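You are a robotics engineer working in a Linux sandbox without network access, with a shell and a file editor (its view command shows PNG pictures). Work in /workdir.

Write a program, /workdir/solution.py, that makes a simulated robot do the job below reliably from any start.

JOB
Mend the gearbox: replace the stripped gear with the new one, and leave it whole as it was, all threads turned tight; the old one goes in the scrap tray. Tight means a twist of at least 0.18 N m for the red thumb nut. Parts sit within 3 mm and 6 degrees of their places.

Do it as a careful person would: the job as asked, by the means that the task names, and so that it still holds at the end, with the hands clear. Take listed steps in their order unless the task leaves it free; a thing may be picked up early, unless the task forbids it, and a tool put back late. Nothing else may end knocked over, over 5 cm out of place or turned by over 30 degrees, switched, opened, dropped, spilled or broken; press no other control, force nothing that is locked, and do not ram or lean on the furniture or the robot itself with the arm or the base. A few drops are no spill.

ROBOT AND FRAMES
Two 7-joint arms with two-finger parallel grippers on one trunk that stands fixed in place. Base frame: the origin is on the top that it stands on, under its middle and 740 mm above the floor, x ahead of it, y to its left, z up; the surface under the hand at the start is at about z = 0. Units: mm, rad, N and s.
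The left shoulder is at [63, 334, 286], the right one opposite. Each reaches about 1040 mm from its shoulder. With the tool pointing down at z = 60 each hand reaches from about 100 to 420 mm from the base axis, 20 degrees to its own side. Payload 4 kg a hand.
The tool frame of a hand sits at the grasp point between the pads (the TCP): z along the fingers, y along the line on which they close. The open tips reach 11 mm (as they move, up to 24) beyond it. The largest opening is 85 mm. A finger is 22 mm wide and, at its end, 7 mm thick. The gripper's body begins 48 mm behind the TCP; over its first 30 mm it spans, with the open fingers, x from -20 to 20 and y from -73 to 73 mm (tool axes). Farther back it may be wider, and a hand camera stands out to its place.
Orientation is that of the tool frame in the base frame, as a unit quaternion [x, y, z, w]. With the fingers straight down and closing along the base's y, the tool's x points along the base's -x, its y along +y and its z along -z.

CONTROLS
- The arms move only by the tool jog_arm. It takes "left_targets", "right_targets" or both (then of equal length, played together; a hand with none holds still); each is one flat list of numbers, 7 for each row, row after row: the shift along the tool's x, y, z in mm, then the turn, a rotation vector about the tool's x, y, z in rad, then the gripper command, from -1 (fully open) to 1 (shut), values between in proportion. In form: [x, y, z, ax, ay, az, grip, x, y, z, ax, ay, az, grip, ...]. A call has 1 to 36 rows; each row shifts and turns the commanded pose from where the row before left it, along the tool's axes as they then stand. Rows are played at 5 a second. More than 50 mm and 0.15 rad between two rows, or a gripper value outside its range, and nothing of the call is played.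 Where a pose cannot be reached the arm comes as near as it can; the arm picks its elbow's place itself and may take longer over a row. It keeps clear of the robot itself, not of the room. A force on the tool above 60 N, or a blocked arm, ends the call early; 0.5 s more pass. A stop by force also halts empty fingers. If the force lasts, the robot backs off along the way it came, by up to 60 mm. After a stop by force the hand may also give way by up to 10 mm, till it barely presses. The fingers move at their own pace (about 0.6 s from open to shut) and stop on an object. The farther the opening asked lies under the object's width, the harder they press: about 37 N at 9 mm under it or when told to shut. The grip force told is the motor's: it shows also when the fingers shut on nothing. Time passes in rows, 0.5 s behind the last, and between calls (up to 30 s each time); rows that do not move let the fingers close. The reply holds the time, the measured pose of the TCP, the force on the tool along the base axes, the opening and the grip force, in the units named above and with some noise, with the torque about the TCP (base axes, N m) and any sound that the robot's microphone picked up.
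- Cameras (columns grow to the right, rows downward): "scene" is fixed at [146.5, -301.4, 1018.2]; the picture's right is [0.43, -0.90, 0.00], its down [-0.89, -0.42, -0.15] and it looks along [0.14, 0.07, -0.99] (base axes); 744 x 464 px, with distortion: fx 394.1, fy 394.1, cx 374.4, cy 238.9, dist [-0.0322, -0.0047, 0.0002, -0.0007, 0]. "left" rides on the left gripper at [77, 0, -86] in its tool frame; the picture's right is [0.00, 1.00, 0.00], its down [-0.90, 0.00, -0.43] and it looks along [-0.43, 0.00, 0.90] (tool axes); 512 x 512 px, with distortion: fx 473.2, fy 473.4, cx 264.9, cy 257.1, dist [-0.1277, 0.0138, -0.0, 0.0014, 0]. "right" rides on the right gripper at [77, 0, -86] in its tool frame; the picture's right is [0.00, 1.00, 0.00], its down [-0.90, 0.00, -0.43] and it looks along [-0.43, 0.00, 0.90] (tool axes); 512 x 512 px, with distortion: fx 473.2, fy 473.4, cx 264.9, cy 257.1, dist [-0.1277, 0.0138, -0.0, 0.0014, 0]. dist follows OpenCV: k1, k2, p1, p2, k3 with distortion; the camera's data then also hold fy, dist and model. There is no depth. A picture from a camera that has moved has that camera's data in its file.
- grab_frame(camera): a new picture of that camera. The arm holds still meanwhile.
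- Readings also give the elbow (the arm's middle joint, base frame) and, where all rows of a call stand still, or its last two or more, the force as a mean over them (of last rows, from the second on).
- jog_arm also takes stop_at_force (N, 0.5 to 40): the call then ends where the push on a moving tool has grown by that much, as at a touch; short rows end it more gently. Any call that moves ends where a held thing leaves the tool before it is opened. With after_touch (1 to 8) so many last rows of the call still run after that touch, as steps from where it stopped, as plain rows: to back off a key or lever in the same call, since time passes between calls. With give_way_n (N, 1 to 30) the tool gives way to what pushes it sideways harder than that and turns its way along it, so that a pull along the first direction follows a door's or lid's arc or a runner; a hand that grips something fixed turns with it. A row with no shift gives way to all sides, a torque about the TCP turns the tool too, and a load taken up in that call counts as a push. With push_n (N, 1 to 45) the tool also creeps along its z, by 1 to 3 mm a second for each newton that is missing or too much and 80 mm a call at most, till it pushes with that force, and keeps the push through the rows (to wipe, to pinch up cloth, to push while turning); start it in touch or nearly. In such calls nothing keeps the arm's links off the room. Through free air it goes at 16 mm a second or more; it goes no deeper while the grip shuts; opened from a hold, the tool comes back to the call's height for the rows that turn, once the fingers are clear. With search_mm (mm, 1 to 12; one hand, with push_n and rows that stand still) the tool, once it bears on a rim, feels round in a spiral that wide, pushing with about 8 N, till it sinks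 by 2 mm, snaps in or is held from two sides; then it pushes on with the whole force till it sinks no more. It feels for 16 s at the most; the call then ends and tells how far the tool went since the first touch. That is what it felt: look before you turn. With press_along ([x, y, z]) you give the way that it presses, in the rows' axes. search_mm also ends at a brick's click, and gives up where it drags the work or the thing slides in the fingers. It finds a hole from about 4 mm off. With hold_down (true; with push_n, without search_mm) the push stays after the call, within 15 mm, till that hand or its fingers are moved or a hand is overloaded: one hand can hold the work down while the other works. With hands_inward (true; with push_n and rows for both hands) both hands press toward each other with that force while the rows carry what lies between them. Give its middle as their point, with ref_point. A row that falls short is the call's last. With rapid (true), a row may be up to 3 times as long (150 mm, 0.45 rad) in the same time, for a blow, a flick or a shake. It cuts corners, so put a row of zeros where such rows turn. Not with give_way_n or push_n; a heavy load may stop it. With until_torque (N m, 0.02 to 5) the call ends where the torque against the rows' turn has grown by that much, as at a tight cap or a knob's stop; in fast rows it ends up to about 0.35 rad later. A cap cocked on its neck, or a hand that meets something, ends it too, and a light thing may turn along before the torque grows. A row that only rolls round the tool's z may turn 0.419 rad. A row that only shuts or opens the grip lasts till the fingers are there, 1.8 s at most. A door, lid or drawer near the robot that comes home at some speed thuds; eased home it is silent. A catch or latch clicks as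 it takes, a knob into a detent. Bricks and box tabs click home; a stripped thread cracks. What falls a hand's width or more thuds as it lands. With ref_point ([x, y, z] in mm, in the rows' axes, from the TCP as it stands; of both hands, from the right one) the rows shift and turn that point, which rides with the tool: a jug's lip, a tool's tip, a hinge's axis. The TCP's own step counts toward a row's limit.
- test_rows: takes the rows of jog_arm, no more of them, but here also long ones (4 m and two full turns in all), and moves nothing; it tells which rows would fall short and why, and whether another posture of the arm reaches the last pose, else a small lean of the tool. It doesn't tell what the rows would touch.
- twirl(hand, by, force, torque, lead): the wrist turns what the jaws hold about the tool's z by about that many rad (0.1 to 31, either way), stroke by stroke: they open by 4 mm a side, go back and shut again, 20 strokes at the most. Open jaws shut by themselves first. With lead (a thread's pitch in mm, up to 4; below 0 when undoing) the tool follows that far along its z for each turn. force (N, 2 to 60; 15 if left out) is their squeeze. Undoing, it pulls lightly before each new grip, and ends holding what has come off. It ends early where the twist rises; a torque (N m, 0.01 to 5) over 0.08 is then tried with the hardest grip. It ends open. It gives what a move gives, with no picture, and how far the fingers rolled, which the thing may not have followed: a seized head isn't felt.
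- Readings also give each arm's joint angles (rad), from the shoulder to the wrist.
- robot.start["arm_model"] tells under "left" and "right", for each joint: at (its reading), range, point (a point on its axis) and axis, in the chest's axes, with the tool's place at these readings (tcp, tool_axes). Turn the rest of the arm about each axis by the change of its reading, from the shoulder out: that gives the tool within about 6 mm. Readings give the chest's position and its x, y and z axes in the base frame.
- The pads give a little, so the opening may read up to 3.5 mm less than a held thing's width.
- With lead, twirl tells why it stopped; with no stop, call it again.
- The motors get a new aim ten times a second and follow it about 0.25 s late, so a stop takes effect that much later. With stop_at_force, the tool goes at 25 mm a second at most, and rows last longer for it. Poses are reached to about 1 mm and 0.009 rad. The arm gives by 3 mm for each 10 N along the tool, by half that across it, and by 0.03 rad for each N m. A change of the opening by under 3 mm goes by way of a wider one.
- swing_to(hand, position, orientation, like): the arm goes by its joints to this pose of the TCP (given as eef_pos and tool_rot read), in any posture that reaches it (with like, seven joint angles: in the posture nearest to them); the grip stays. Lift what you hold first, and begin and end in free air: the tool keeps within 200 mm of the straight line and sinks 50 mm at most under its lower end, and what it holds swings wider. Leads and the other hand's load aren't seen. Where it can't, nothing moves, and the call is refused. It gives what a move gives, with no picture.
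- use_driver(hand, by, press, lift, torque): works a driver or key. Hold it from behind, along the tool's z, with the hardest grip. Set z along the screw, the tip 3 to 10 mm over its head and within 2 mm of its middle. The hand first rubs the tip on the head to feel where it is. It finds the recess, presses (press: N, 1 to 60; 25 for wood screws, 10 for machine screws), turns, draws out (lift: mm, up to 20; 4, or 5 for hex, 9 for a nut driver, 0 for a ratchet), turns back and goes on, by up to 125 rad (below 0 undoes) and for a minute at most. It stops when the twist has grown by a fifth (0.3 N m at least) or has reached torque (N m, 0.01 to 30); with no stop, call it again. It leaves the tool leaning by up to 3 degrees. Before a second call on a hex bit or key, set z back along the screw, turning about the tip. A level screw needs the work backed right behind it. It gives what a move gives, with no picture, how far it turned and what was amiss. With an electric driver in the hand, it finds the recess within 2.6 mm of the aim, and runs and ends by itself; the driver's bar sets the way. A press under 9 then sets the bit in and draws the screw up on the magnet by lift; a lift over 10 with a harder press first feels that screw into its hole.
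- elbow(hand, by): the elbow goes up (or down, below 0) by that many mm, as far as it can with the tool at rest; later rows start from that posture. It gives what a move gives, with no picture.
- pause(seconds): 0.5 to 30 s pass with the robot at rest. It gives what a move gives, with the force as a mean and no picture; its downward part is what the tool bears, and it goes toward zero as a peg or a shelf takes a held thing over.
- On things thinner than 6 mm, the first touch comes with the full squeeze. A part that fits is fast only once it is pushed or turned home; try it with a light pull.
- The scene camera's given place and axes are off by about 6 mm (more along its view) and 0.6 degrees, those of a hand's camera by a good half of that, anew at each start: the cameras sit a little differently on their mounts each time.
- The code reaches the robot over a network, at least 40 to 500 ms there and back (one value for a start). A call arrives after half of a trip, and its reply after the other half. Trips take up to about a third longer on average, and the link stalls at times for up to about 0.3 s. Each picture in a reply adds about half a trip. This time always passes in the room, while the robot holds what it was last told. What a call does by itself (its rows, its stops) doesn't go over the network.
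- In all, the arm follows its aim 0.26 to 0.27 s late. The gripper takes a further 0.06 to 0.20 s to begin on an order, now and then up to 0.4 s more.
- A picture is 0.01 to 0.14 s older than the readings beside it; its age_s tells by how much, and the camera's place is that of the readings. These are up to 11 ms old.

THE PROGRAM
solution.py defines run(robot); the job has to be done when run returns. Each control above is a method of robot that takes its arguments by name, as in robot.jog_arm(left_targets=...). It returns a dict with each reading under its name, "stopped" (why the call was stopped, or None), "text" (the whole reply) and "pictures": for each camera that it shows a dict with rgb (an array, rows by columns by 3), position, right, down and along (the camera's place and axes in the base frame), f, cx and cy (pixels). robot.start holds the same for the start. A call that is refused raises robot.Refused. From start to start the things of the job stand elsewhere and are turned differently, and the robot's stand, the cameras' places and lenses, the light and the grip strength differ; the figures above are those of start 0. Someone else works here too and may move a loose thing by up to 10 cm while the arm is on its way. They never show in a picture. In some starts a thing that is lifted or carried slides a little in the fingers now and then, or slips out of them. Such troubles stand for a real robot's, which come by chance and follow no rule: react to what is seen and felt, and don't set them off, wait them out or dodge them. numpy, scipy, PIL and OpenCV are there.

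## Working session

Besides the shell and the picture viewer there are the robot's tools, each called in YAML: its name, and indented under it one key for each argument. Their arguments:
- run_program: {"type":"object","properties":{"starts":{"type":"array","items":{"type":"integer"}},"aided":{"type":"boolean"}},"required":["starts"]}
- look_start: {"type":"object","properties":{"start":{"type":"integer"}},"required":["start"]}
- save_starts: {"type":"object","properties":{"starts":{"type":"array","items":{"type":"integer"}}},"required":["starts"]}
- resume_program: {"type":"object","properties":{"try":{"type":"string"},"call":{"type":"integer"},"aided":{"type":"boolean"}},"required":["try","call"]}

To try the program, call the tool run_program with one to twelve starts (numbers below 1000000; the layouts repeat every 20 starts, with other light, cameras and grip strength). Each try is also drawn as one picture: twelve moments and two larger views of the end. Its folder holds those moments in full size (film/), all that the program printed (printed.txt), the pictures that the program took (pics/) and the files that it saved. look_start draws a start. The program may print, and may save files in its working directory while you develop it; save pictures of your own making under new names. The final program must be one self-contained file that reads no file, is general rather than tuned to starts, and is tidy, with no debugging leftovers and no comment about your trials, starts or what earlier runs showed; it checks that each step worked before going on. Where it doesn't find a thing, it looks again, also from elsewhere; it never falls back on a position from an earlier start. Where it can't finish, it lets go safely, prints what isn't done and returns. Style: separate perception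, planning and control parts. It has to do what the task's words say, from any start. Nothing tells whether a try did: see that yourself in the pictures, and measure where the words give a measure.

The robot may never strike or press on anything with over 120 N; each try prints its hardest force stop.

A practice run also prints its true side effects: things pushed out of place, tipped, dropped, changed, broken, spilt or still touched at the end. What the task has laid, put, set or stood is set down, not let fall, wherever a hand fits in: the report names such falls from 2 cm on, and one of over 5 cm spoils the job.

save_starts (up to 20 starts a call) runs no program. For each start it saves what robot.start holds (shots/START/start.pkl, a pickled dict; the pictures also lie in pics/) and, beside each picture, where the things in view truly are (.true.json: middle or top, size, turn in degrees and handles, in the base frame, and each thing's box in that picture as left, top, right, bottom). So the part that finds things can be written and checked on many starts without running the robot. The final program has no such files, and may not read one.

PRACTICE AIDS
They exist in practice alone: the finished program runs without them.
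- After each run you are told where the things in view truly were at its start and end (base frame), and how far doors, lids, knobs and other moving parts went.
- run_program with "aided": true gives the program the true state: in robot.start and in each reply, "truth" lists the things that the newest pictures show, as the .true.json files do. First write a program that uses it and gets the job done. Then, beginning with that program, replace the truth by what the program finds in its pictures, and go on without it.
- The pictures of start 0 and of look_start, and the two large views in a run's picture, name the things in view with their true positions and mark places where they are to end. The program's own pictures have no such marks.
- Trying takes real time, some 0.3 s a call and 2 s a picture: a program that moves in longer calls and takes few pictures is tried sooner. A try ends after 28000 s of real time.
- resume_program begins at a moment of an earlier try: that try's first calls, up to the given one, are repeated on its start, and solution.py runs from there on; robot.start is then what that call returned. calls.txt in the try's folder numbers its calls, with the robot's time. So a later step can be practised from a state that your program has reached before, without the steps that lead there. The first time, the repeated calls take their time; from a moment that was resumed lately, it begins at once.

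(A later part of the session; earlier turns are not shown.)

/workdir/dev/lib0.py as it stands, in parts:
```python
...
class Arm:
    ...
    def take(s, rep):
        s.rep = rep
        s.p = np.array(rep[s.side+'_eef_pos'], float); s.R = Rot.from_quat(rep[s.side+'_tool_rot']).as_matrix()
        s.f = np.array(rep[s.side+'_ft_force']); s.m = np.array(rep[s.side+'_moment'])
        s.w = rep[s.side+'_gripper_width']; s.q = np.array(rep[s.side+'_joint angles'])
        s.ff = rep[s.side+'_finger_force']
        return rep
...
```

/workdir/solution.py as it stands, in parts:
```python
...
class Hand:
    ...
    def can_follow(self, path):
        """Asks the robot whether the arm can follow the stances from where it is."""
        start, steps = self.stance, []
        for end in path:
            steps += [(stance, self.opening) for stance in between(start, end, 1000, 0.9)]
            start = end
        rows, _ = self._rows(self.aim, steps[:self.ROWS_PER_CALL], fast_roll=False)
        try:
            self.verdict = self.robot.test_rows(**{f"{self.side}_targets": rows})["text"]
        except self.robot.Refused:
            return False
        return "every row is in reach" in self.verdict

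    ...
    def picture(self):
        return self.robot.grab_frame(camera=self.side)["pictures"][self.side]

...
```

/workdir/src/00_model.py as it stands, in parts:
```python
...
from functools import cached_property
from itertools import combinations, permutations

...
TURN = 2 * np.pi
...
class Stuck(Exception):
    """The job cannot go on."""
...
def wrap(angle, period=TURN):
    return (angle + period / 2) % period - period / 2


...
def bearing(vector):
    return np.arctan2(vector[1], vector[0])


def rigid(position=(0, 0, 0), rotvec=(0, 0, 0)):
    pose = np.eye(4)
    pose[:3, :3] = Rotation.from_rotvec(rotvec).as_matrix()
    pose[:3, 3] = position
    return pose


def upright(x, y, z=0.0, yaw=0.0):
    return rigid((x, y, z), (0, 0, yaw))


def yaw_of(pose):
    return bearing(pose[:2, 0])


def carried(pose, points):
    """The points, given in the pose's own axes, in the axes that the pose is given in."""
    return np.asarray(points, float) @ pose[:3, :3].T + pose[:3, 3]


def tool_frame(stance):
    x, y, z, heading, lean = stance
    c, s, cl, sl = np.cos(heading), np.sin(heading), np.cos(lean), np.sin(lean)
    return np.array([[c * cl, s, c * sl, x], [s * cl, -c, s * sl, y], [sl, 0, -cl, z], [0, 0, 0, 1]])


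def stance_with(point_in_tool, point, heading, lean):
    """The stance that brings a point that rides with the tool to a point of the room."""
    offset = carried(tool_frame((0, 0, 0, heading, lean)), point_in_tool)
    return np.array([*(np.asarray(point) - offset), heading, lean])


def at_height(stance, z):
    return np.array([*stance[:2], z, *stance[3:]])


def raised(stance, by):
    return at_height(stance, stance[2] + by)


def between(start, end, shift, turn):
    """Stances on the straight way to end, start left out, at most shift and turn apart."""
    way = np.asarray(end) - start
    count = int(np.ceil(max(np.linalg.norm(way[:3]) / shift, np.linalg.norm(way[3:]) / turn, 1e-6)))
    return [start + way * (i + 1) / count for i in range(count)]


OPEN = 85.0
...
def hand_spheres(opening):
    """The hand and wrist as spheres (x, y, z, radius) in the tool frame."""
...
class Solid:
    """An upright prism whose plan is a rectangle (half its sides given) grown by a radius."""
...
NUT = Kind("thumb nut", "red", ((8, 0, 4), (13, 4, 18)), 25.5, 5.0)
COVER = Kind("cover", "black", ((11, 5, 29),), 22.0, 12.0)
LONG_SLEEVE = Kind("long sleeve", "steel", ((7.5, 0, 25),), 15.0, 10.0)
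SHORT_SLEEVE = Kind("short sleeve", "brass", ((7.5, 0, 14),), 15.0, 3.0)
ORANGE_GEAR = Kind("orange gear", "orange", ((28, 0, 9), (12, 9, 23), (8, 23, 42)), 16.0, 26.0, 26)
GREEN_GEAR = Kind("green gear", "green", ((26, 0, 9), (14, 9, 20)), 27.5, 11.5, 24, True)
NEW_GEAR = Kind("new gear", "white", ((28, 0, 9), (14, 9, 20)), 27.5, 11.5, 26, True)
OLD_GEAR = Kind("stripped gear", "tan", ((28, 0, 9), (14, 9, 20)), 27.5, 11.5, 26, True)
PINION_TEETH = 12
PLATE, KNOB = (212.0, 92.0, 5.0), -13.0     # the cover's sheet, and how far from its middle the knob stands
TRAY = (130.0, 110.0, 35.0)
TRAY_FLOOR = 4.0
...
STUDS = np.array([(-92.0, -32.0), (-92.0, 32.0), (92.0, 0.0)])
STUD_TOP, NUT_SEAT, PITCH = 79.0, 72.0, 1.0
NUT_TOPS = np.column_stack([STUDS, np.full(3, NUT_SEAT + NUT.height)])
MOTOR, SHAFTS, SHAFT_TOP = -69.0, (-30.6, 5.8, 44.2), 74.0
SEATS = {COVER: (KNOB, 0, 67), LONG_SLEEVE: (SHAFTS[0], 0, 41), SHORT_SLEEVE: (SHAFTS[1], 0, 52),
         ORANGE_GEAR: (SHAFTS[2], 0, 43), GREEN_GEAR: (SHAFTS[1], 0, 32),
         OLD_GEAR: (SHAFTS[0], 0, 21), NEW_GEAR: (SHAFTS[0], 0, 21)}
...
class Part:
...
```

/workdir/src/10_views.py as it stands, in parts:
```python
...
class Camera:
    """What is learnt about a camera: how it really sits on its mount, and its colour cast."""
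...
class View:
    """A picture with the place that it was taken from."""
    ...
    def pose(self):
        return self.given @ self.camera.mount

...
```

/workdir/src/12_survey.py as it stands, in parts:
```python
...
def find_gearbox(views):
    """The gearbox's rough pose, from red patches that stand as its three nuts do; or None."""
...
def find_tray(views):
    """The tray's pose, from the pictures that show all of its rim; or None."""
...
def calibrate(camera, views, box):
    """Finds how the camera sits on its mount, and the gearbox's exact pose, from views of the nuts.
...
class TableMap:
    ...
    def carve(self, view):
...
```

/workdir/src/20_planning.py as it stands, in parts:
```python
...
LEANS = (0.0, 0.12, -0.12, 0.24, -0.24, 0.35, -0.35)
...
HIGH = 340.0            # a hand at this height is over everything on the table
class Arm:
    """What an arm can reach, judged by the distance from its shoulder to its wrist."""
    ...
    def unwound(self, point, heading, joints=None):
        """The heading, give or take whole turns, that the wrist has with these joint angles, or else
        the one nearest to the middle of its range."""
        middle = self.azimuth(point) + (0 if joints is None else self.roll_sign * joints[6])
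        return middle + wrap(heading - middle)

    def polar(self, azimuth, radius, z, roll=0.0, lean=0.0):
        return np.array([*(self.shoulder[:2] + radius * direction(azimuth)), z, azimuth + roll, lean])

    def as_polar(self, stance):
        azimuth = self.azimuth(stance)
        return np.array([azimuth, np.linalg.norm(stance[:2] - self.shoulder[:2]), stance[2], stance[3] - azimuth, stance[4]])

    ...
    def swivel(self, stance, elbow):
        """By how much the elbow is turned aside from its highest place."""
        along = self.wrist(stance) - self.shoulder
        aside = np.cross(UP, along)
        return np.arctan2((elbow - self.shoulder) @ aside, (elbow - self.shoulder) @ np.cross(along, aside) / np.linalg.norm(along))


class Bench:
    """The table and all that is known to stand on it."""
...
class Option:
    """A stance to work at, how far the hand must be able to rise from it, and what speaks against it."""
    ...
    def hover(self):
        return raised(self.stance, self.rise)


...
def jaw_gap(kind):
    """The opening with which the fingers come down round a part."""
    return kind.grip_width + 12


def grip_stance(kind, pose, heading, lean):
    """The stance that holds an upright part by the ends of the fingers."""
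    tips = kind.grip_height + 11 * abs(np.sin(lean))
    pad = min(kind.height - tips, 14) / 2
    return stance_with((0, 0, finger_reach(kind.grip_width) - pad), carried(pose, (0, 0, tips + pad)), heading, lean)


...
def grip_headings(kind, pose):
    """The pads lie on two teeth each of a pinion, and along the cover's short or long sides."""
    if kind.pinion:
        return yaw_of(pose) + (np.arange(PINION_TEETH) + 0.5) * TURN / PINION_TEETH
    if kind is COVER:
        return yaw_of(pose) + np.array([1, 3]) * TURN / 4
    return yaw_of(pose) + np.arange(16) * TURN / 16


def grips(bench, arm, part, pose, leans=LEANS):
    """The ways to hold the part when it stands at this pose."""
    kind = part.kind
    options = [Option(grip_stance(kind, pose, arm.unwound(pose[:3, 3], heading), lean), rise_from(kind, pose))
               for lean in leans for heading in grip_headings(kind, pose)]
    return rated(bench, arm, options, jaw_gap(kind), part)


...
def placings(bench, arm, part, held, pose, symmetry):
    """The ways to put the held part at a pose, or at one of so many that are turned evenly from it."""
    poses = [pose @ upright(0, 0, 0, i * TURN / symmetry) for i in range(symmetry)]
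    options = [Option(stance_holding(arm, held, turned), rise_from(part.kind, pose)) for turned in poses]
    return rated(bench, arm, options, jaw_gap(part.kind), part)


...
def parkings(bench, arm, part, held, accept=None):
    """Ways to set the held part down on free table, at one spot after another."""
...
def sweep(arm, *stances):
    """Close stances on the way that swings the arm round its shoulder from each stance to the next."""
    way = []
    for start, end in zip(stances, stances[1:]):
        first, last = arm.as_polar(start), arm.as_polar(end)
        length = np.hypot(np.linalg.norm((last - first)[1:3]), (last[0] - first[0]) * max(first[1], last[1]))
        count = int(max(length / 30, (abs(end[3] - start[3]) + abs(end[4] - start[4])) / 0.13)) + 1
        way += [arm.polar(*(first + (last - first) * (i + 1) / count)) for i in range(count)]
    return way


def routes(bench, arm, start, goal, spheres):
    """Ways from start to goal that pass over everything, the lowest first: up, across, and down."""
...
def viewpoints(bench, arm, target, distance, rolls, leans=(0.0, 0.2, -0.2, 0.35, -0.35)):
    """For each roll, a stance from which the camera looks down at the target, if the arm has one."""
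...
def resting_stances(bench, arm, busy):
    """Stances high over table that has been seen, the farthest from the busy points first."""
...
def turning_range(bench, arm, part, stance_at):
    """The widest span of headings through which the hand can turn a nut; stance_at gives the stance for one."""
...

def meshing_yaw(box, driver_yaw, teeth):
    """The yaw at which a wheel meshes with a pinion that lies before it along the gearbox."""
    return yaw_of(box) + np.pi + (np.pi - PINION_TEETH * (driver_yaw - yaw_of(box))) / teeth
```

View /workdir/dev/a.png

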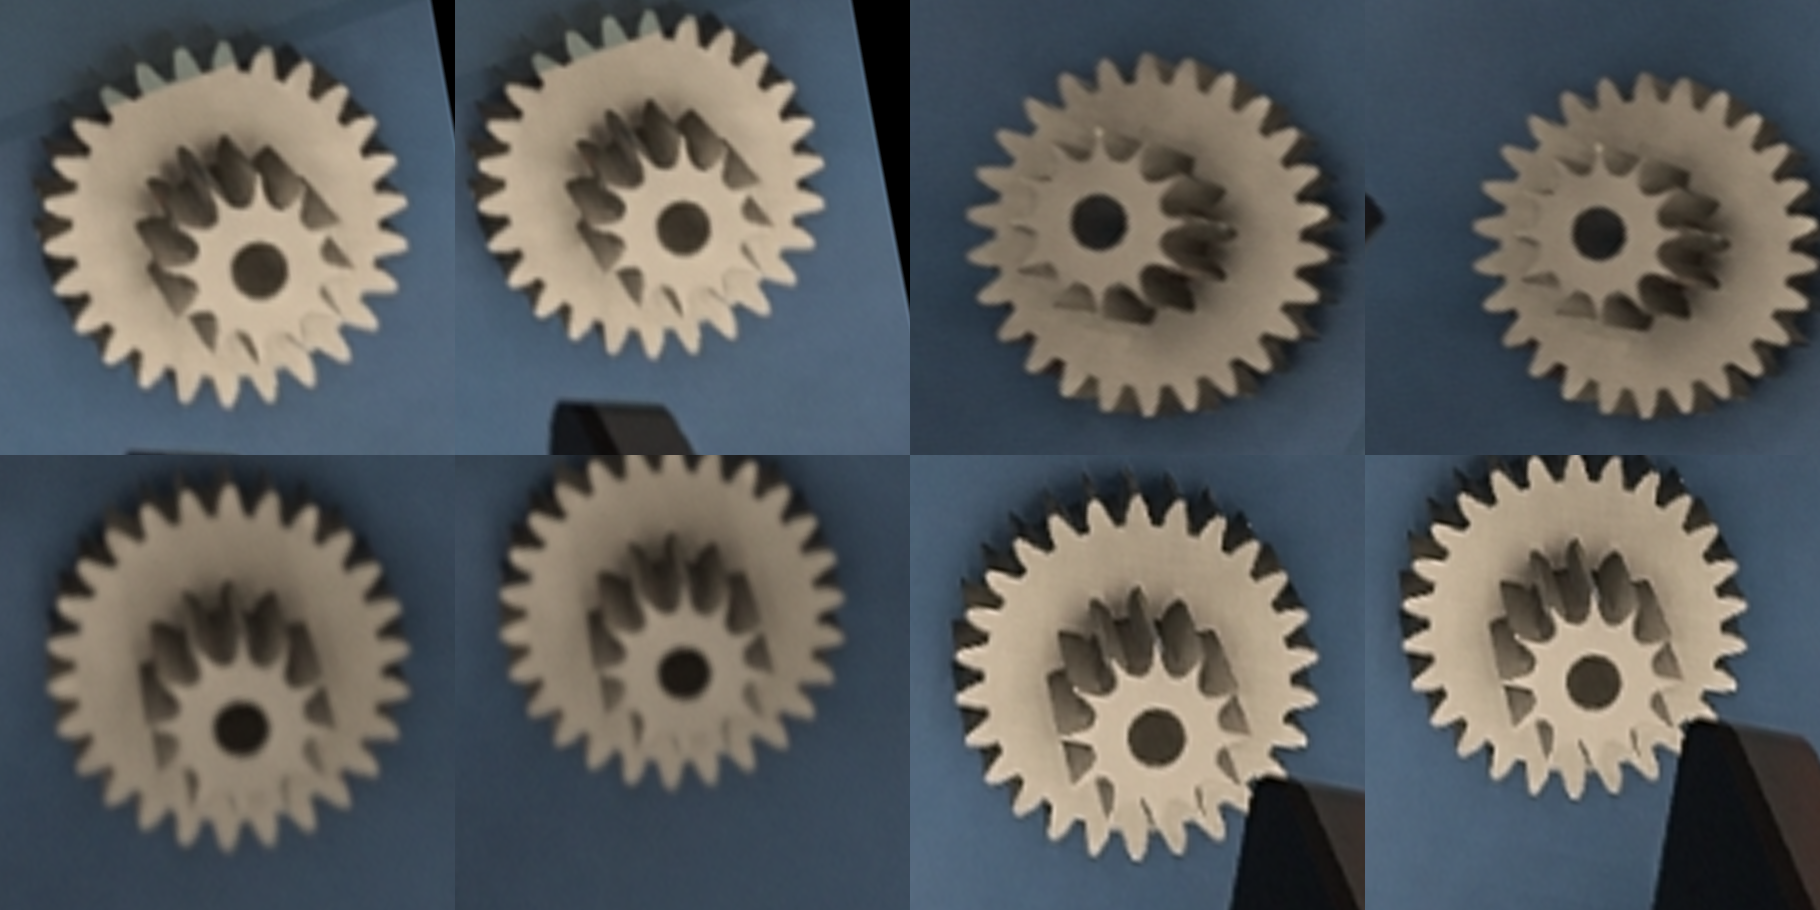

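```bash
cd /workdir; python3 - <<'E'
p='src/20_planning.py'; s=open(p).read()
a=s.index('def meshing_yaw')
s=s[:a]+'''def meshing_yaw(box, driver_yaw, teeth):
    """The yaw at which a wheel meshes with the pinion that lies before it along the gearbox.
    A gear's yaw is that of a tooth of its pinion and of a gap in its wheel."""
    return yaw_of(box) - PINION_TEETH * wrap(driver_yaw - yaw_of(box), TURN / PINION_TEETH) / teeth
'''
s=s.replace('''        return yaw_of(pose) + (np.arange(PINION_TEETH) + 0.5) * TURN / PINION_TEETH''','''        return yaw_of(pose) + (np.arange(PINION_TEETH) + 0.5) * TURN / PINION_TEETH''')
s=s.replace("length / 30,","length / 40,")
open(p,'w').write(s)
E
cat > src/30_control.py <<'E'


# ======================================================================================================
# Control
# ======================================================================================================

class Hand:
    """One arm: keeps track of the pose it was told, and plays stances as rows."""

    ROWS_PER_CALL = 36
    SHIFT, TURN_STEP, ROLL_STEP = 45.0, 0.14, 0.41

    def __init__(self, robot, side):
        self.robot, self.side = robot, side
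        self.arm = Arm(robot.start["arm_model"][side], robot.start["chest position"])
        self.camera = Camera()
        self.opening = OPEN
        self.load = self.held = self.stopped = None     # held is the load's pose in the tool frame
        self._read(robot.start)
        self._take_up(0.0)

    def _read(self, reply):
        def reading(name):
            return np.array(reply[f"{self.side}_{name}"], float)

        self.pose = rigid(reading("eef_pos"), Rotation.from_quat(reading("tool_rot")).as_rotvec())
        self.force = reading("mean force" if f"{self.side}_mean force" in reply else "ft_force")
        self.width = float(reading("gripper_width"))
        self.joints = reading("joint angles")
        self.elbow = reading("elbow")

    def _take_up(self, lean):
        """Goes on from the measured pose, after the arm has stopped short of what it was told."""
        self.aim = self.pose.copy()
        measured = np.arctan2(self.pose[2, 0], -self.pose[2, 2])
        heading = self.arm.unwound(self.pose[:2, 3], bearing(self.pose[:2, 1]) + TURN / 4, self.joints)
        self.stance = np.array([*self.pose[:3, 3], heading, lean if abs(measured - lean) < 0.02 else measured])

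    @staticmethod
    def _rows(aim, steps, long_rows=False):
        """The rows for steps (stance, opening), rounded as the robot rounds them, and the aim after each."""
        rows, aims = [], []
        for stance, opening in steps:
            step = np.linalg.inv(aim) @ tool_frame(stance)
            shift = step[:3, 3].round(1)
            turn = Rotation.from_matrix(step[:3, :3]).as_rotvec().round(3)
            if abs(turn[2]) > 0.145 and not long_rows:
                turn[:2] = shift[:2] = 0
            aim = aim @ rigid(shift, turn)
            rows += [*shift.tolist(), *turn.tolist(), round(1 - 2 * float(opening) / OPEN, 3)]
            aims.append(aim)
        return rows, aims

    def _miss(self, aim):
        """How far the hand is from an aim, where 1 is more than its give and play can account for."""
        off = np.linalg.inv(aim) @ self.pose
        return np.hypot(np.linalg.norm(off[:3, 3]) / 7, Rotation.from_matrix(off[:3, :3]).magnitude() / 0.06)

    def play(self, steps, **stop):
        """Plays steps (stance, opening). Tells whether all were played, with no stop and none falling short."""
        if np.abs(self.aim[:3] - tool_frame(self.stance)[:3]).max(axis=0) @ (50, 50, 50, 1) > 0.3:
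            steps = [(self.stance, self.opening)] + steps
        for first in range(0, len(steps), self.ROWS_PER_CALL):
            part, before = steps[first:first + self.ROWS_PER_CALL], self.aim
            rows, aims = self._rows(before, part)
            reply = self.robot.jog_arm(**{f"{self.side}_targets": rows}, **stop)
            self._read(reply)
            self.stopped = reply["stopped"]
            last = int(np.argmin([self._miss(aim) for aim in aims])) if self.stopped else len(part) - 1
            self.aim, self.stance, self.opening = aims[last], np.array(part[last][0]), part[last][1]
            if self.stopped and "row's line" in self.stopped:
                way = aims[-1][:3, 3] - before[:3, 3]
                shift = way * (way @ (self.pose[:3, 3] - self.aim[:3, 3])) / max(way @ way, 1e-9)
                self.aim, self.stance = rigid(shift) @ self.aim, self.stance + [*shift, 0, 0]
                return False
            if self.stopped or self._miss(self.aim) > 1:
                self._take_up(self.stance[4])
                return False
        return True

    def steps(self, path, opening=None, shift=SHIFT, start=None):
        start, stances = self.stance if start is None else start, []
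        for end in path:
            on_the_spot = start[4] == end[4] == 0 and np.allclose(start[:3], end[:3], rtol=0, atol=(0.01, 0.01, 1))
            stances += between(start, end, shift, self.ROLL_STEP if on_the_spot else self.TURN_STEP)
            start = end
        return [(stance, self.opening if opening is None else opening) for stance in stances]

    def move(self, *path, opening=None, shift=SHIFT, **stop):
        return self.play(self.steps(path, opening, shift), **stop)

    def travel(self, route, opening=None):
        """Follows a route, with a short rest before and after its level part so that no corner is cut."""
        return self.move(route[0], *route[:-1], route[-2], route[-1], opening=opening)

    def lower(self, stance, force, step=4.0):
        """Goes to the stance unless the hand meets something first; tells whether it got there."""
        return self.move(stance, shift=step, stop_at_force=force)

    def align(self, stance):
        """Goes to a stance in free air and takes out what the arm misses it by."""
        self.move(stance)
        for _ in range(3):
            miss = (self.pose - tool_frame(stance))[:3]
            if np.linalg.norm(miss[:2] @ (0, 0, 25, 1)) < 0.4 and np.abs(miss[:, :3]).max() < 0.006 and abs(miss[2, 3]) < 1:
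                break
            self.aim = rigid(0.8 * miss[:, 3] + stance[:3]) @ rigid((0, 0, 0), Rotation.from_matrix(self.pose[:3, :3]).as_rotvec())
            self.stance = np.array(stance)
            self.play([])

    def set_opening(self, opening):
        self.play([(self.stance, opening)])

    def feel(self):
        """The force on the tool at rest, as a mean."""
        self.play([(self.stance, self.opening)] * 3)
        return self.force

    def can_follow(self, path):
        """Asks the robot whether the arm can follow the stances from where it is."""
        thinned = path[:1] + path[1:-3:len(path) // 20 + 2] + path[1:][-3:]
        stances = [stance for start, end in zip([self.stance] + thinned, thinned) for stance in between(start, end, 1000, 0.9)]
        rows, _ = self._rows(self.aim, [(stance, self.opening) for stance in stances], long_rows=True)
        try:
            return "every row is in reach" in self.robot.test_rows(**{f"{self.side}_targets": rows})["text"]
        except self.robot.Refused:
            return False

    def lift_elbow(self):
        """Brings the elbow back up when rolling the hand has turned it aside."""
        if abs(self.arm.swivel(self.stance, self.elbow)) > 0.4:
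            self._read(self.robot.elbow(hand=self.side, by=300))
            self._take_up(self.stance[4])

    def look(self):
        picture = self.robot.grab_frame(camera=self.side)["pictures"][self.side]
        return View(picture, self.camera, self.pose, self.width)

    def spheres(self):
        """The hand and its load."""
        if self.load is None:
            return np.vstack([hand_spheres(OPEN), hand_spheres(30)])
        load = self.load.kind.spheres()
        return np.vstack([hand_spheres(self.width), np.column_stack([carried(self.held, load[:, :3]), load[:, 3]])])

    @property
    def load_pose(self):
        return self.pose @ self.held

    @property
    def holding(self):
        return self.load is not None and self.width > self.load.kind.grip_width - 6
E
cat > src/40_job.py <<'E'


# ======================================================================================================
# The job
# ======================================================================================================

class Retry(Exception):
    """A step went wrong in a way that starting it anew may mend."""


class Job:
    def __init__(self, robot):
        self.robot = robot
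        self.hands = [Hand(robot, side) for side in ("left", "right")]
        self.bench = Bench([hand.arm for hand in self.hands])
        self.scene_camera = Camera()
        self.main = self.active = None
        self.views = []

    # ---------------------------------------------------------------------------------------- getting about

    def go(self, hand, options, opening=None, tries=12):
        """Takes the hand over the first of the options that the robot confirms, and gives that one."""
        hand.lift_elbow()
        for option in islice(options, tries):
            for route in islice(routes(self.bench, hand.arm, hand.stance, option.hover, hand.spheres()), 2):
                if hand.can_follow(route + [option.stance]):
                    if hand.travel(route, opening):
                        return option
                    raise Retry(f"the {hand.side} arm was stopped on its way: {hand.stopped}")
        return None

    def activate(self, hand):
        """Gets the other arm out of this one's way."""
        if self.active is not hand:
            other = self.hands[1 - self.hands.index(hand)]
            busy = [self.bench.box[:3, 3]] + [part.pose[:3, 3] for part in self.bench.parts if part.pose is not None]
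            stances = resting_stances(self.bench, other.arm, busy)
            self.go(other, (Option(stance, 0) for stance in stances), OPEN, tries=30)
            self.active = hand

    def views_of(self, hand, target, distance, rolls):
        """Looks at a point from as many of the rolls as the arm can reach."""
        for stance in viewpoints(self.bench, hand.arm, target, distance, rolls):
            if self.go(hand, [Option(stance, 0)], OPEN):
                view = hand.look()
                self.bench.map.carve(view)
                yield view

    def scene(self):
        view = View(self.robot.grab_frame(camera="scene")["pictures"]["scene"], self.scene_camera)
        self.bench.map.carve(view)
        return view

    # ---------------------------------------------------------------------------------------- the survey

    def panorama(self, hand):
        """Rolls the hand round, high over the table, and looks every way."""
        azimuth, radius, _, roll, _ = hand.arm.as_polar(hand.stance)
        radius, views = np.clip(radius, 330, 420), []
        for turned in np.copysign(1, roll) * np.linspace(2.5, -2.5, 6):
            hand.move(hand.arm.polar(azimuth, radius, HIGH, turned))
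            views.append(hand.look())
            self.bench.map.carve(views[-1])
        hand.move(hand.arm.polar(azimuth, radius, HIGH))
        hand.lift_elbow()
        return views

    def survey(self):
        bench = self.bench
        views = [self.scene()] + self.panorama(self.hands[0]) + self.panorama(self.hands[1])
        bench.box = find_gearbox(views)
        if bench.box is None:
            raise Stuck("the gearbox was not found")
        self.place_parts()
        self.main = min(self.hands, key=lambda hand: np.abs(np.linalg.norm(
            carried(bench.box, NUT_TOPS)[:, :2] - hand.arm.shoulder[:2], axis=1) - 500).max())
        self.activate(self.main)
        views.append(self.scene())
        bench.tray = find_tray(views)
        self.leave_out()
        close = self.measure_gearbox()
        self.place_parts()
        bench.tray = find_tray(views + close)
        self.new.pose = self.first_sight(views + close)
        self.leave_out()

    def place_parts(self):
        box = self.bench.box
        self.nuts = [Part(NUT, box @ upright(*stud, NUT_SEAT)) for stud in STUDS]
        others = [Part(kind, box @ upright(*seat)) for kind, seat in SEATS.items()]
        self.cover, self.long, self.short, self.orange, self.green, self.old, self.new = others
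        self.bench.parts = self.nuts + others
        for part in self.bench.parts:
            part.pose = part.seat
        self.new.pose, self.new.place = None, "table"

    def leave_out(self):
        bench = self.bench
        bench.map.leave_out(Solid(bench.box, 0, half=(106, 82)), 24)
        if bench.tray is not None:
            bench.map.leave_out(Solid(bench.tray, 0, half=(TRAY[0] / 2, TRAY[1] / 2)), 24)
        if self.new.pose is not None:
            bench.map.leave_out(Solid(self.new.pose, 0, NEW_GEAR.radius), 20)

    def measure_gearbox(self):
        """Looks at the nuts from many sides, which tells the camera's true mounting and the gearbox's place."""
        hand, bench = self.main, self.bench
        views = list(self.views_of(hand, carried(bench.box, (0, 0, 80)), 270, (-2.2, -1.1, 0, 1.1, 2.2)))
        for turn, top in enumerate(carried(bench.box, NUT_TOPS)):
            views += self.views_of(hand, top, 160, (1.9, 0.6, -0.6, -1.9)[::(-1) ** turn])
        bench.box, error = calibrate(hand.camera, views, bench.box)
        if error > 0.8:
            raise Stuck("the gearbox could not be measured")
        for view in views:
            bench.map.carve(view)
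        return views

    # ---------------------------------------------------------------------------------------- taking hold

    def grasp(self, hand, part, leans):
        """Closes the fingers on the part where it stands. Gives the option that was used."""
        kind = part.kind
        for _ in range(4):
            option = self.go(hand, grips(self.bench, hand.arm, part, part.pose, leans), jaw_gap(kind))
            if option is None:
                raise Retry(f"the {hand.side} hand has no way to the {kind.name}")
            expected, part.pose = part.pose, self.sight(hand.look(), part)
            if part.pose is None:
                raise Retry(f"the {kind.name} is not where it was")
            if np.linalg.norm(part.pose[:3, 3] - expected[:3, 3]) < 12:
                break
        options = grips(self.bench, hand.arm, part, part.pose, [option.stance[4]])
        if not options:
            raise Retry(f"there is no room to grasp the {kind.name}")
        option = min(options, key=lambda other: abs(other.stance[3] - option.stance[3]))
        self.close_on(hand, part, option)
        return option

    def close_on(self, hand, part, option):
        kind = part.kind
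        hand.move(option.hover, raised(option.stance, kind.height + 15))
        hand.align(raised(option.stance, kind.height - kind.grip_height + 6))
        arrived = hand.lower(option.stance, 5)
        if arrived:
            hand.set_opening(0)
        if not arrived or abs(hand.width - kind.grip_width + 0.5) > 2.5:
            hand.set_opening(jaw_gap(kind))
            hand.move(option.hover)
            raise Retry(f"the fingers did not get hold of the {kind.name}")
        hand.load, hand.held = part, np.linalg.inv(hand.pose) @ part.pose
        hand.held[1, 3] = 0
        self.note_hold(hand)

    def lift(self, hand, option):
        part = hand.load
        was_seated, part.place = part.place == "seat", "hand"
        lifted = hand.lower(option.hover, 14) if was_seated else hand.move(raised(option.stance, 10), option.hover)
        if not lifted:
            raise Retry(f"the {part.kind.name} did not come up: {hand.stopped}")

    def let_go(self, hand, place, option):
        part = hand.load
        seen = hand.load_pose
        part.pose = upright(*seen[:2, 3], {"table": 0, "tray": TRAY_FLOOR, "seat": part.seat[2, 3]}[place], yaw_of(seen))
        part.place, hand.load = place, None
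        hand.set_opening(jaw_gap(part.kind))
        hand.move(raised(hand.stance, 10), at_height(hand.stance, option.hover[2]))

    # ---------------------------------------------------------------------------------------- setting down

    def set_down(self, hand, options, place):
        part = hand.load
        option = self.go(hand, options)
        if option is None:
            raise Retry(f"the {hand.side} hand has no way to set the {part.kind.name} down")
        self.check_hold(hand)
        floor = TRAY_FLOOR if place == "tray" else 0
        stance = raised(hand.stance, floor - hand.load_pose[2, 3])
        hand.move(raised(stance, 42 if place == "tray" else 30))
        if hand.lower(raised(stance, 4), 4):
            hand.lower(raised(stance, -6), 2.5, step=0.7)
        self.let_go(hand, place, option)
        self.sight(hand.look(), part)

    def park(self, hand, accept=None):
        self.set_down(hand, parkings(self.bench, hand.arm, hand.load, hand.held, accept), "table")

    # ---------------------------------------------------------------------------------------- putting in

    def approach_seat(self, hand):
        """Brings the load to just over its shaft or stud, in line with it. Gives the option for its seat."""
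        part = hand.load
        kind, seat = part.kind, part.seat
        if kind.teeth:
            seat = upright(*seat[:3, 3], meshing_yaw(self.bench.box, self.driver_yaw(part), kind.teeth))
        symmetry = 1 if kind is COVER else kind.teeth or 16
        option = self.go(hand, placings(self.bench, hand.arm, part, hand.held, seat, symmetry))
        if option is None:
            raise Retry(f"the {hand.side} hand has no way to put the {kind.name} in")
        self.check_hold(hand)
        options = placings(self.bench, hand.arm, part, hand.held, seat, symmetry)
        option = min(options, key=lambda other: abs(other.stance[3] - option.stance[3]))
        hand.align(raised(option.stance, (STUD_TOP if kind in (NUT, COVER) else SHAFT_TOP) + 4 - seat[2, 3]))
        return option

    def driver_yaw(self, part):
        return {NEW_GEAR: yaw_of(self.bench.box), GREEN_GEAR: yaw_of(self.new.seat if self.new.pose is None else self.new.pose),
                ORANGE_GEAR: yaw_of(self.green.pose)}[part.kind]

    def insert(self, hand):
        part = hand.load
        option = self.approach_seat(hand)
        hand.lower(raised(option.stance, -3), 6, step=1.5)
        left = hand.load_pose[2, 3] - part.seat[2, 3]
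        if left > 1.5:
            raise Stuck(f"the {part.kind.name} stopped {left:.1f} mm short of its seat")
        self.let_go(hand, "seat", option)
        self.sight(hand.look(), part)

    # ---------------------------------------------------------------------------------------- the nuts

    def nut_stance(self, nut, heading, lean, height):
        return grip_stance(NUT, upright(*nut.seat[:2, 3], height), heading, lean)

    def nut_leans(self, hand, nut):
        """The leans with which the hand can work a nut, the best first, each with its span of headings."""
        spans = {lean: turning_range(self.bench, hand.arm, nut, lambda heading: self.nut_stance(nut, heading, lean, NUT_SEAT))
                 for lean in LEANS}
        return sorted(((lean, span) for lean, span in spans.items() if span[1] - span[0] > 0.7),
                      key=lambda item: (item[1][0] - item[1][1]) * (1.6 if item[0] == 0 else 1 - abs(item[0])))

    def arc(self, nut, start, end, lean, height, climb=0.0):
        count = int(abs(end - start) / (0.4 if lean == 0 else 0.135)) + 1
        return [self.nut_stance(nut, start + (end - start) * share, lean, height + climb * share)
                for share in np.arange(1, count + 1) / count]

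    def confirmed_span(self, hand, nut, lean, span):
        """Narrows the span to what the robot confirms; the hand is over the nut."""
        middle, ends = np.clip(hand.stance[3], *span), []
        for end in span:
            for share in (1, 0.85, 0.7, 0.55, 0.4, 0.2, 0):
                heading = middle + (end - middle) * share
                if hand.can_follow([self.nut_stance(nut, middle, lean, NUT_SEAT + 4)] + self.arc(nut, middle, heading, lean, NUT_SEAT + 4)):
                    break
            ends.append(heading if share == 1 else middle + (heading - middle) * 0.9)
        return ends

    def stroke(self, hand, nut, start, end, height, **stop):
        """Opens, goes back to start, shuts, and turns the nut along its thread. Gives the angle it turned by."""
        lean = hand.stance[4]
        back = self.arc(nut, hand.stance[3], start, lean, height)
        steps = [(hand.stance, jaw_gap(NUT))] + hand.steps(back, jaw_gap(NUT))
        if not hand.play(steps + [(back[-1], 0)]) or not hand.holding:
            raise Retry("the fingers did not get hold of the nut")
        hand.move(*self.arc(nut, start, end, lean, height, (end - start) / TURN * PITCH), **stop)
        return hand.stance[3] - start

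    def is_attached(self, hand):
        """Tries the held nut with a light pull."""
        start = hand.stance
        hand.move(raised(start, 3.5))
        attached = hand.feel()[2] - self.free_force[2] < -2.5
        hand.move(start)
        return attached

    def unscrew(self, nut):
        hand = self.main
        lean, span = self.nut_leans(hand, nut)[0]
        option = self.go(hand, [Option(self.nut_stance(nut, heading, lean, NUT_SEAT), 40)
                                for heading in np.mean(span) + np.array([0, 0.3, -0.3])], jaw_gap(NUT))
        self.free_force = hand.feel()
        low, high = self.confirmed_span(hand, nut, lean, span)
        self.close_on(hand, nut, option)
        turned = 0.0
        while turned < 26 or self.is_attached(hand):
            if turned > 70:
                raise Stuck("a nut does not come off")
            turned += self.stroke(hand, nut, low, high, NUT_SEAT + turned / TURN * PITCH)
        hand.held = np.linalg.inv(hand.pose) @ upright(*nut.seat[:2, 3], NUT_SEAT + min(turned / TURN * PITCH, 6))
        self.note_hold(hand)
        self.lift(hand, Option(hand.stance, 30))

    def screw_on(self, nut):
        hand = self.main
        lean, span = self.nut_leans(hand, nut)[0]
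        self.lift(hand, self.grasp(hand, nut, [lean]))
        option = self.go(hand, [Option(self.nut_stance(nut, heading, lean, NUT_SEAT), 30)
                                for heading in np.mean(span) + np.array([0, 0.3, -0.3])])
        low, high = self.confirmed_span(hand, nut, lean, span)
        hand.move(*self.arc(nut, hand.stance[3], high, lean, NUT_SEAT + 30))
        self.check_hold(hand)

        def carrying(heading, height):
            return stance_with(hand.held[:3, 3], (*nut.seat[:2, 3], height), heading, lean)

        hand.align(carrying(high, STUD_TOP + 4))
        self.free_force = hand.feel()
        if hand.lower(carrying(high, STUD_TOP - 6), 3, step=0.7):
            raise Retry("the nut did not meet its stud")
        height = hand.load_pose[2, 3]
        hand.move(carrying(high, height - 1.5))
        for _ in range(4):
            hand.move(*[carrying(heading, height - 1.5 - (high - heading) / TURN * PITCH)
                        for heading in np.linspace(high, low, int((high - low) / 0.135) + 2)[1:]], until_torque=0.15)
            turned = high - hand.stance[3]
            hand.move(raised(hand.stance, 1.5))
            if self.is_attached(hand):
                break
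            hand.move(*[carrying(heading, height - 1.5) for heading in np.linspace(low, high, int((high - low) / 0.135) + 2)])
        else:
            raise Retry("the nut did not take the thread")
        while not hand.stopped:
            if turned > 70:
                raise Stuck("a nut does not get tight")
            turned -= self.stroke(hand, nut, high, low, max(height - turned / TURN * PITCH, NUT_SEAT), until_torque=0.12)
        self.tighten(hand, nut, low, high)
        self.let_go(hand, "seat", option)
        self.sight(hand.look(), nut)

    def tighten(self, hand, nut, low, high):
        lean, start = hand.stance[4], min((low + high) / 2 + 0.35, high)
        for _ in range(4):
            self.stroke(hand, nut, start, start, NUT_SEAT)
            hand.move(*[self.nut_stance(nut, start - 0.02 * i, lean, NUT_SEAT) for i in range(1, 35)], until_torque=0.42)
            if hand.stopped and start - hand.stance[3] < 0.2:
                return

    # ---------------------------------------------------------------------------------------- moving parts

    def leans_for(self, hand, part, pose):
        """The leans with which the hand can hold the part at a pose."""
        return {option.stance[4] for option in grips(self.bench, hand.arm, part, pose) if option.cost < 8}

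    def tray_spots(self):
        return [self.bench.tray @ upright(x, y, TRAY_FLOOR) for x, y in ((0, 0), (18, 0), (-18, 0), (0, 10), (0, -10))]

    def leans_at_goal(self, hand, part, goal):
        if goal == "tray":
            return set().union(*(self.leans_for(hand, part, spot) for spot in self.tray_spots()[:3]))
        if goal == "seat":
            if hand is not self.main:
                return set()
            return {self.nut_leans(hand, part)[0][0]} if part.kind is NUT else self.leans_for(hand, part, part.seat)
        return set(LEANS)

    def bring(self, part, goal):
        """Brings a part to its seat, the tray or the table; by way of the table if no one grip serves both ends."""
        hands = sorted(self.hands, key=lambda hand: hand is not self.main)
        while part.place != goal:
            takers = [(hand, self.leans_for(hand, part, part.pose)) for hand in hands[:1 if part.place == "seat" else 2]]
            givers = [(hand, self.leans_at_goal(hand, part, goal)) for hand in hands]
            direct = [(hand, leans & ends) for (hand, leans), (_, ends) in zip(takers, givers) if leans & ends]
            hand, leans = next((item for item in direct + takers if item[1]), (None, None))
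            if hand is None or not any(ends for _, ends in givers):
                raise Stuck(f"no hand can bring the {part.kind.name} to the {goal}")
            self.activate(hand)
            if part.kind is NUT and part.place == "seat":
                self.unscrew(part)
            elif part.kind is NUT and direct and goal == "seat":
                self.screw_on(part)
                continue
            else:
                self.lift(hand, self.grasp(hand, part, sorted(leans)))
            if goal == "table":
                self.park(hand)
            elif not direct:
                giver, ends = next(item for item in givers if item[1])
                self.park(hand, lambda spot: self.leans_for(giver, part, spot) & ends)
            elif goal == "tray":
                self.set_down(hand, (option for spot in self.tray_spots() for option in
                                     placings(self.bench, hand.arm, part, hand.held, spot, 12)[:4]), "tray")
            else:
                self.insert(hand)

    def mend(self):
        self.survey()
        for part in self.nuts + [self.cover, self.long, self.short, self.orange, self.green]:
            self.bring(part, "table")
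        self.bring(self.old, "tray")
        for part in [self.new, self.green, self.orange, self.long, self.short, self.cover] + self.nuts:
            self.bring(part, "seat")
E
sed -i 's/from itertools import combinations, permutations/from itertools import combinations, islice, permutations/' src/00_model.py
cat > dev/logging_wrap.py <<'E'


# ---- development only: logging
import pickle, time, traceback, functools
np.set_printoptions(precision=1, suppress=True, linewidth=220)
LOG=open('log.txt','w'); PICS=open('pics.pk','wb'); STATE=dict(t=0,calls=0,truth=[],tag='',job=None,real=time.time(),n=0)
def say(*a): print('%6.1f #%d'%(STATE['t'],STATE['calls']),*a,file=LOG,flush=True)
class Spy:
    def __init__(s,r): s.r=r; s.start=r.start; s.Refused=r.Refused
    def __getattr__(s,name):
        f=getattr(s.r,name)
        def call(**k):
            STATE['calls']+=1
            rep=f(**k); STATE['t']=rep.get('t',STATE['t']); STATE['truth']=rep.get('truth',[])
            if name=='grab_frame':
                p=dict(rep['pictures'][k['camera']]); p['rgb']=cv2.imencode('.png',p['rgb'])[1]; J=STATE['job']
                h=[h for h in J.hands if h.side==k['camera']]; h=h[0] if h else None
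                pickle.dump(dict(n=STATE['n'],tag=STATE['tag'],cam=k['camera'],pic=p,truth=STATE['truth'],t=STATE['t'],tool=h and h.pose,width=h and h.width,mount=h and h.camera.mount,box=J.bench.box,
                    load=h and h.load and h.load.kind.name,held=h and h.held,parts=[(q.kind.name,q.place,q.pose) for q in J.bench.parts]),PICS); PICS.flush(); STATE['n']+=1
            elif name=='test_rows':
                if 'every row' not in rep['text']: say('   test_rows:',rep['text'][:150])
            elif rep.get('stopped') or 'sound' in rep['text'] or 'short' in rep['text']:
                side='left' if 'left_targets' in k or k.get('hand')=='left' else 'right'
                say('   reply',np.array(rep[side+'_eef_pos']),'F',np.array(rep[side+'_ft_force']),'w',rep[side+'_gripper_width'],' | '.join(l for l in rep['text'].split('\n') if not l.startswith(('left_','right_','chest','t:')))[:230])
            return rep
        return call
def brief(x):
    if isinstance(x,Hand): return x.side
    if isinstance(x,Part): return x.kind.name
    if isinstance(x,Kind): return x.name
    if isinstance(x,Option): return 'opt%s h%.2f l%.2f c%.1f'%(x.stance[:3],x.stance[3],x.stance[4],x.cost)
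    if isinstance(x,np.ndarray) and x.shape==(4,4): return 'pose%s y%.1f t%.1f'%(x[:3,3],np.degrees(yaw_of(x)),np.degrees(np.arccos(min(1,abs(x[2,2])))))
    if isinstance(x,(float,np.floating)): return '%.2f'%x
    if isinstance(x,(str,int,bool,np.bool_,type(None))): return str(x)
    if isinstance(x,(list,tuple)) and len(x)<4: return '['+','.join(brief(y) for y in x)+']'
    return '.'
def trace(cls,*names):
    for name in names:
        def wrapd(f,name):
            @functools.wraps(f)
            def g(self,*a,**k):
                old=STATE['tag']; STATE['tag']=old+'/'+name+''.join(':'+x.kind.name for x in a if isinstance(x,Part))
                try: r=f(self,*a,**k)
                except Exception as e: say('  '*old.count('/')+name,*map(brief,a),'RAISED',repr(e)[:150]); raise
                finally: STATE['tag']=old
                say('  '*old.count('/')+name,*map(brief,a),'->',brief(r)); return r
            return g
        if hasattr(cls,name): setattr(cls,name,wrapd(getattr(cls,name),name))
E
cat > dev/oracle.py <<'E'

NAMES={NUT:'red thumb nut',COVER:'clear gearbox cover',LONG_SLEEVE:'long sleeve',SHORT_SLEEVE:'short sleeve',ORANGE_GEAR:'orange output gear',GREEN_GEAR:'green gear',NEW_GEAR:'new gear',OLD_GEAR:'stripped gear'}
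OFF=np.zeros(3); SEEN={}
def true_pose(kind,near,truth=None):
    c=[t for t in (truth or STATE['truth']) if t['name']==NAMES[kind] and 'centre' in t]
    if not c: return None,None
    t=min(c,key=lambda t:np.linalg.norm(np.array(t['centre'])-near)); P=upright(*(np.array(t['centre'])+OFF-[0,0,kind.height/2]),np.radians(t['yaw']))
    return P@upright({COVER:KNOB}.get(kind,0),{OLD_GEAR:-2}.get(kind,0)),t
def first_sight(self,views):
    t=SEEN['new gear']; c=SEEN['clear gearbox cover']; OFF[:2]=np.clip(self.bench.box[:2,3]-c['centre'][:2],-2,2)
    say('box',brief(self.bench.box),'off',OFF,'main',self.main.side,'tray',brief(self.bench.tray)); return true_pose(NEW_GEAR,np.zeros(3),[t])[0]
def sight(self,view,part):
    P,t=true_pose(part.kind,part.pose[:3,3])
    if P is None: say('   NOT IN TRUTH'); return part.pose
    d=P[:3,3]-part.pose[:3,3]; say('   truth',t['centre'],t['yaw'],t['tilt'],'d',d,'dyaw %.1f'%np.degrees(wrap(yaw_of(P)-yaw_of(part.pose))), 'MOVED' if np.linalg.norm(d)>3 else '')
    if np.linalg.norm(d[:2])>2: return upright(*P[:2,3],part.pose[2,3],yaw_of(P))
    return upright(*part.pose[:3,3],yaw_of(P)) if part.kind.teeth else part.pose
def note_hold(self,hand):
    hand.look(); P,t=true_pose(hand.load.kind,hand.load_pose[:3,3])
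    if P is None: say('   NOT IN TRUTH'); return
    d=(np.linalg.inv(hand.pose)@P)[:3,3]-hand.held[:3,3]; dy=wrap(yaw_of(P)-yaw_of(hand.load_pose))
    say('   hold w',hand.width,'held',hand.held[:3,3],'d',d,'dyaw %.1f'%np.degrees(dy),'tilt',t['tilt'],'miss',hand.pose[:3,3]-hand.stance[:3],'SLID' if np.linalg.norm(d)>2.5 or t['tilt']>2 else '')
    if np.linalg.norm(d)>2.5: hand.held[:3,3]+=d
    if hand.load.kind.teeth and abs(dy)>0.025: hand.held=hand.held@upright(0,0,0,dy)
Job.first_sight,Job.sight,Job.note_hold,Job.check_hold=first_sight,sight,note_hold,note_hold
_look=Hand.look
def look(self):
    v=_look(self)
    for t in STATE['truth']:
        if 'centre' in t: SEEN.setdefault(t['name'],t)
    return v
Hand.look=look
trace(Job,'survey','activate','grasp','close_on','lift','set_down','approach_seat','insert','confirmed_span','is_attached','unscrew','screw_on','tighten','bring','sight','note_hold','check_hold','stroke')
def run(robot):
    job=STATE['job']=Job(Spy(robot))
    for t in robot.start['truth']:
        if 'centre' in t: SEEN.setdefault(t['name'],t)
    try: job.mend(); print('done')
    except Exception as e:
        say(traceback.format_exc()); print(repr(e))
        for h in job.hands: h.look()
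        job.scene()
    say('real',time.time()-STATE['real'])
E
cat src/*.py dev/logging_wrap.py dev/oracle.py > solution.py; python3 -m pyflakes solution.py 2>/dev/null | head; python3 -c "import ast;ast.parse(open('solution.py').read())"
```

```text
(no output)
```

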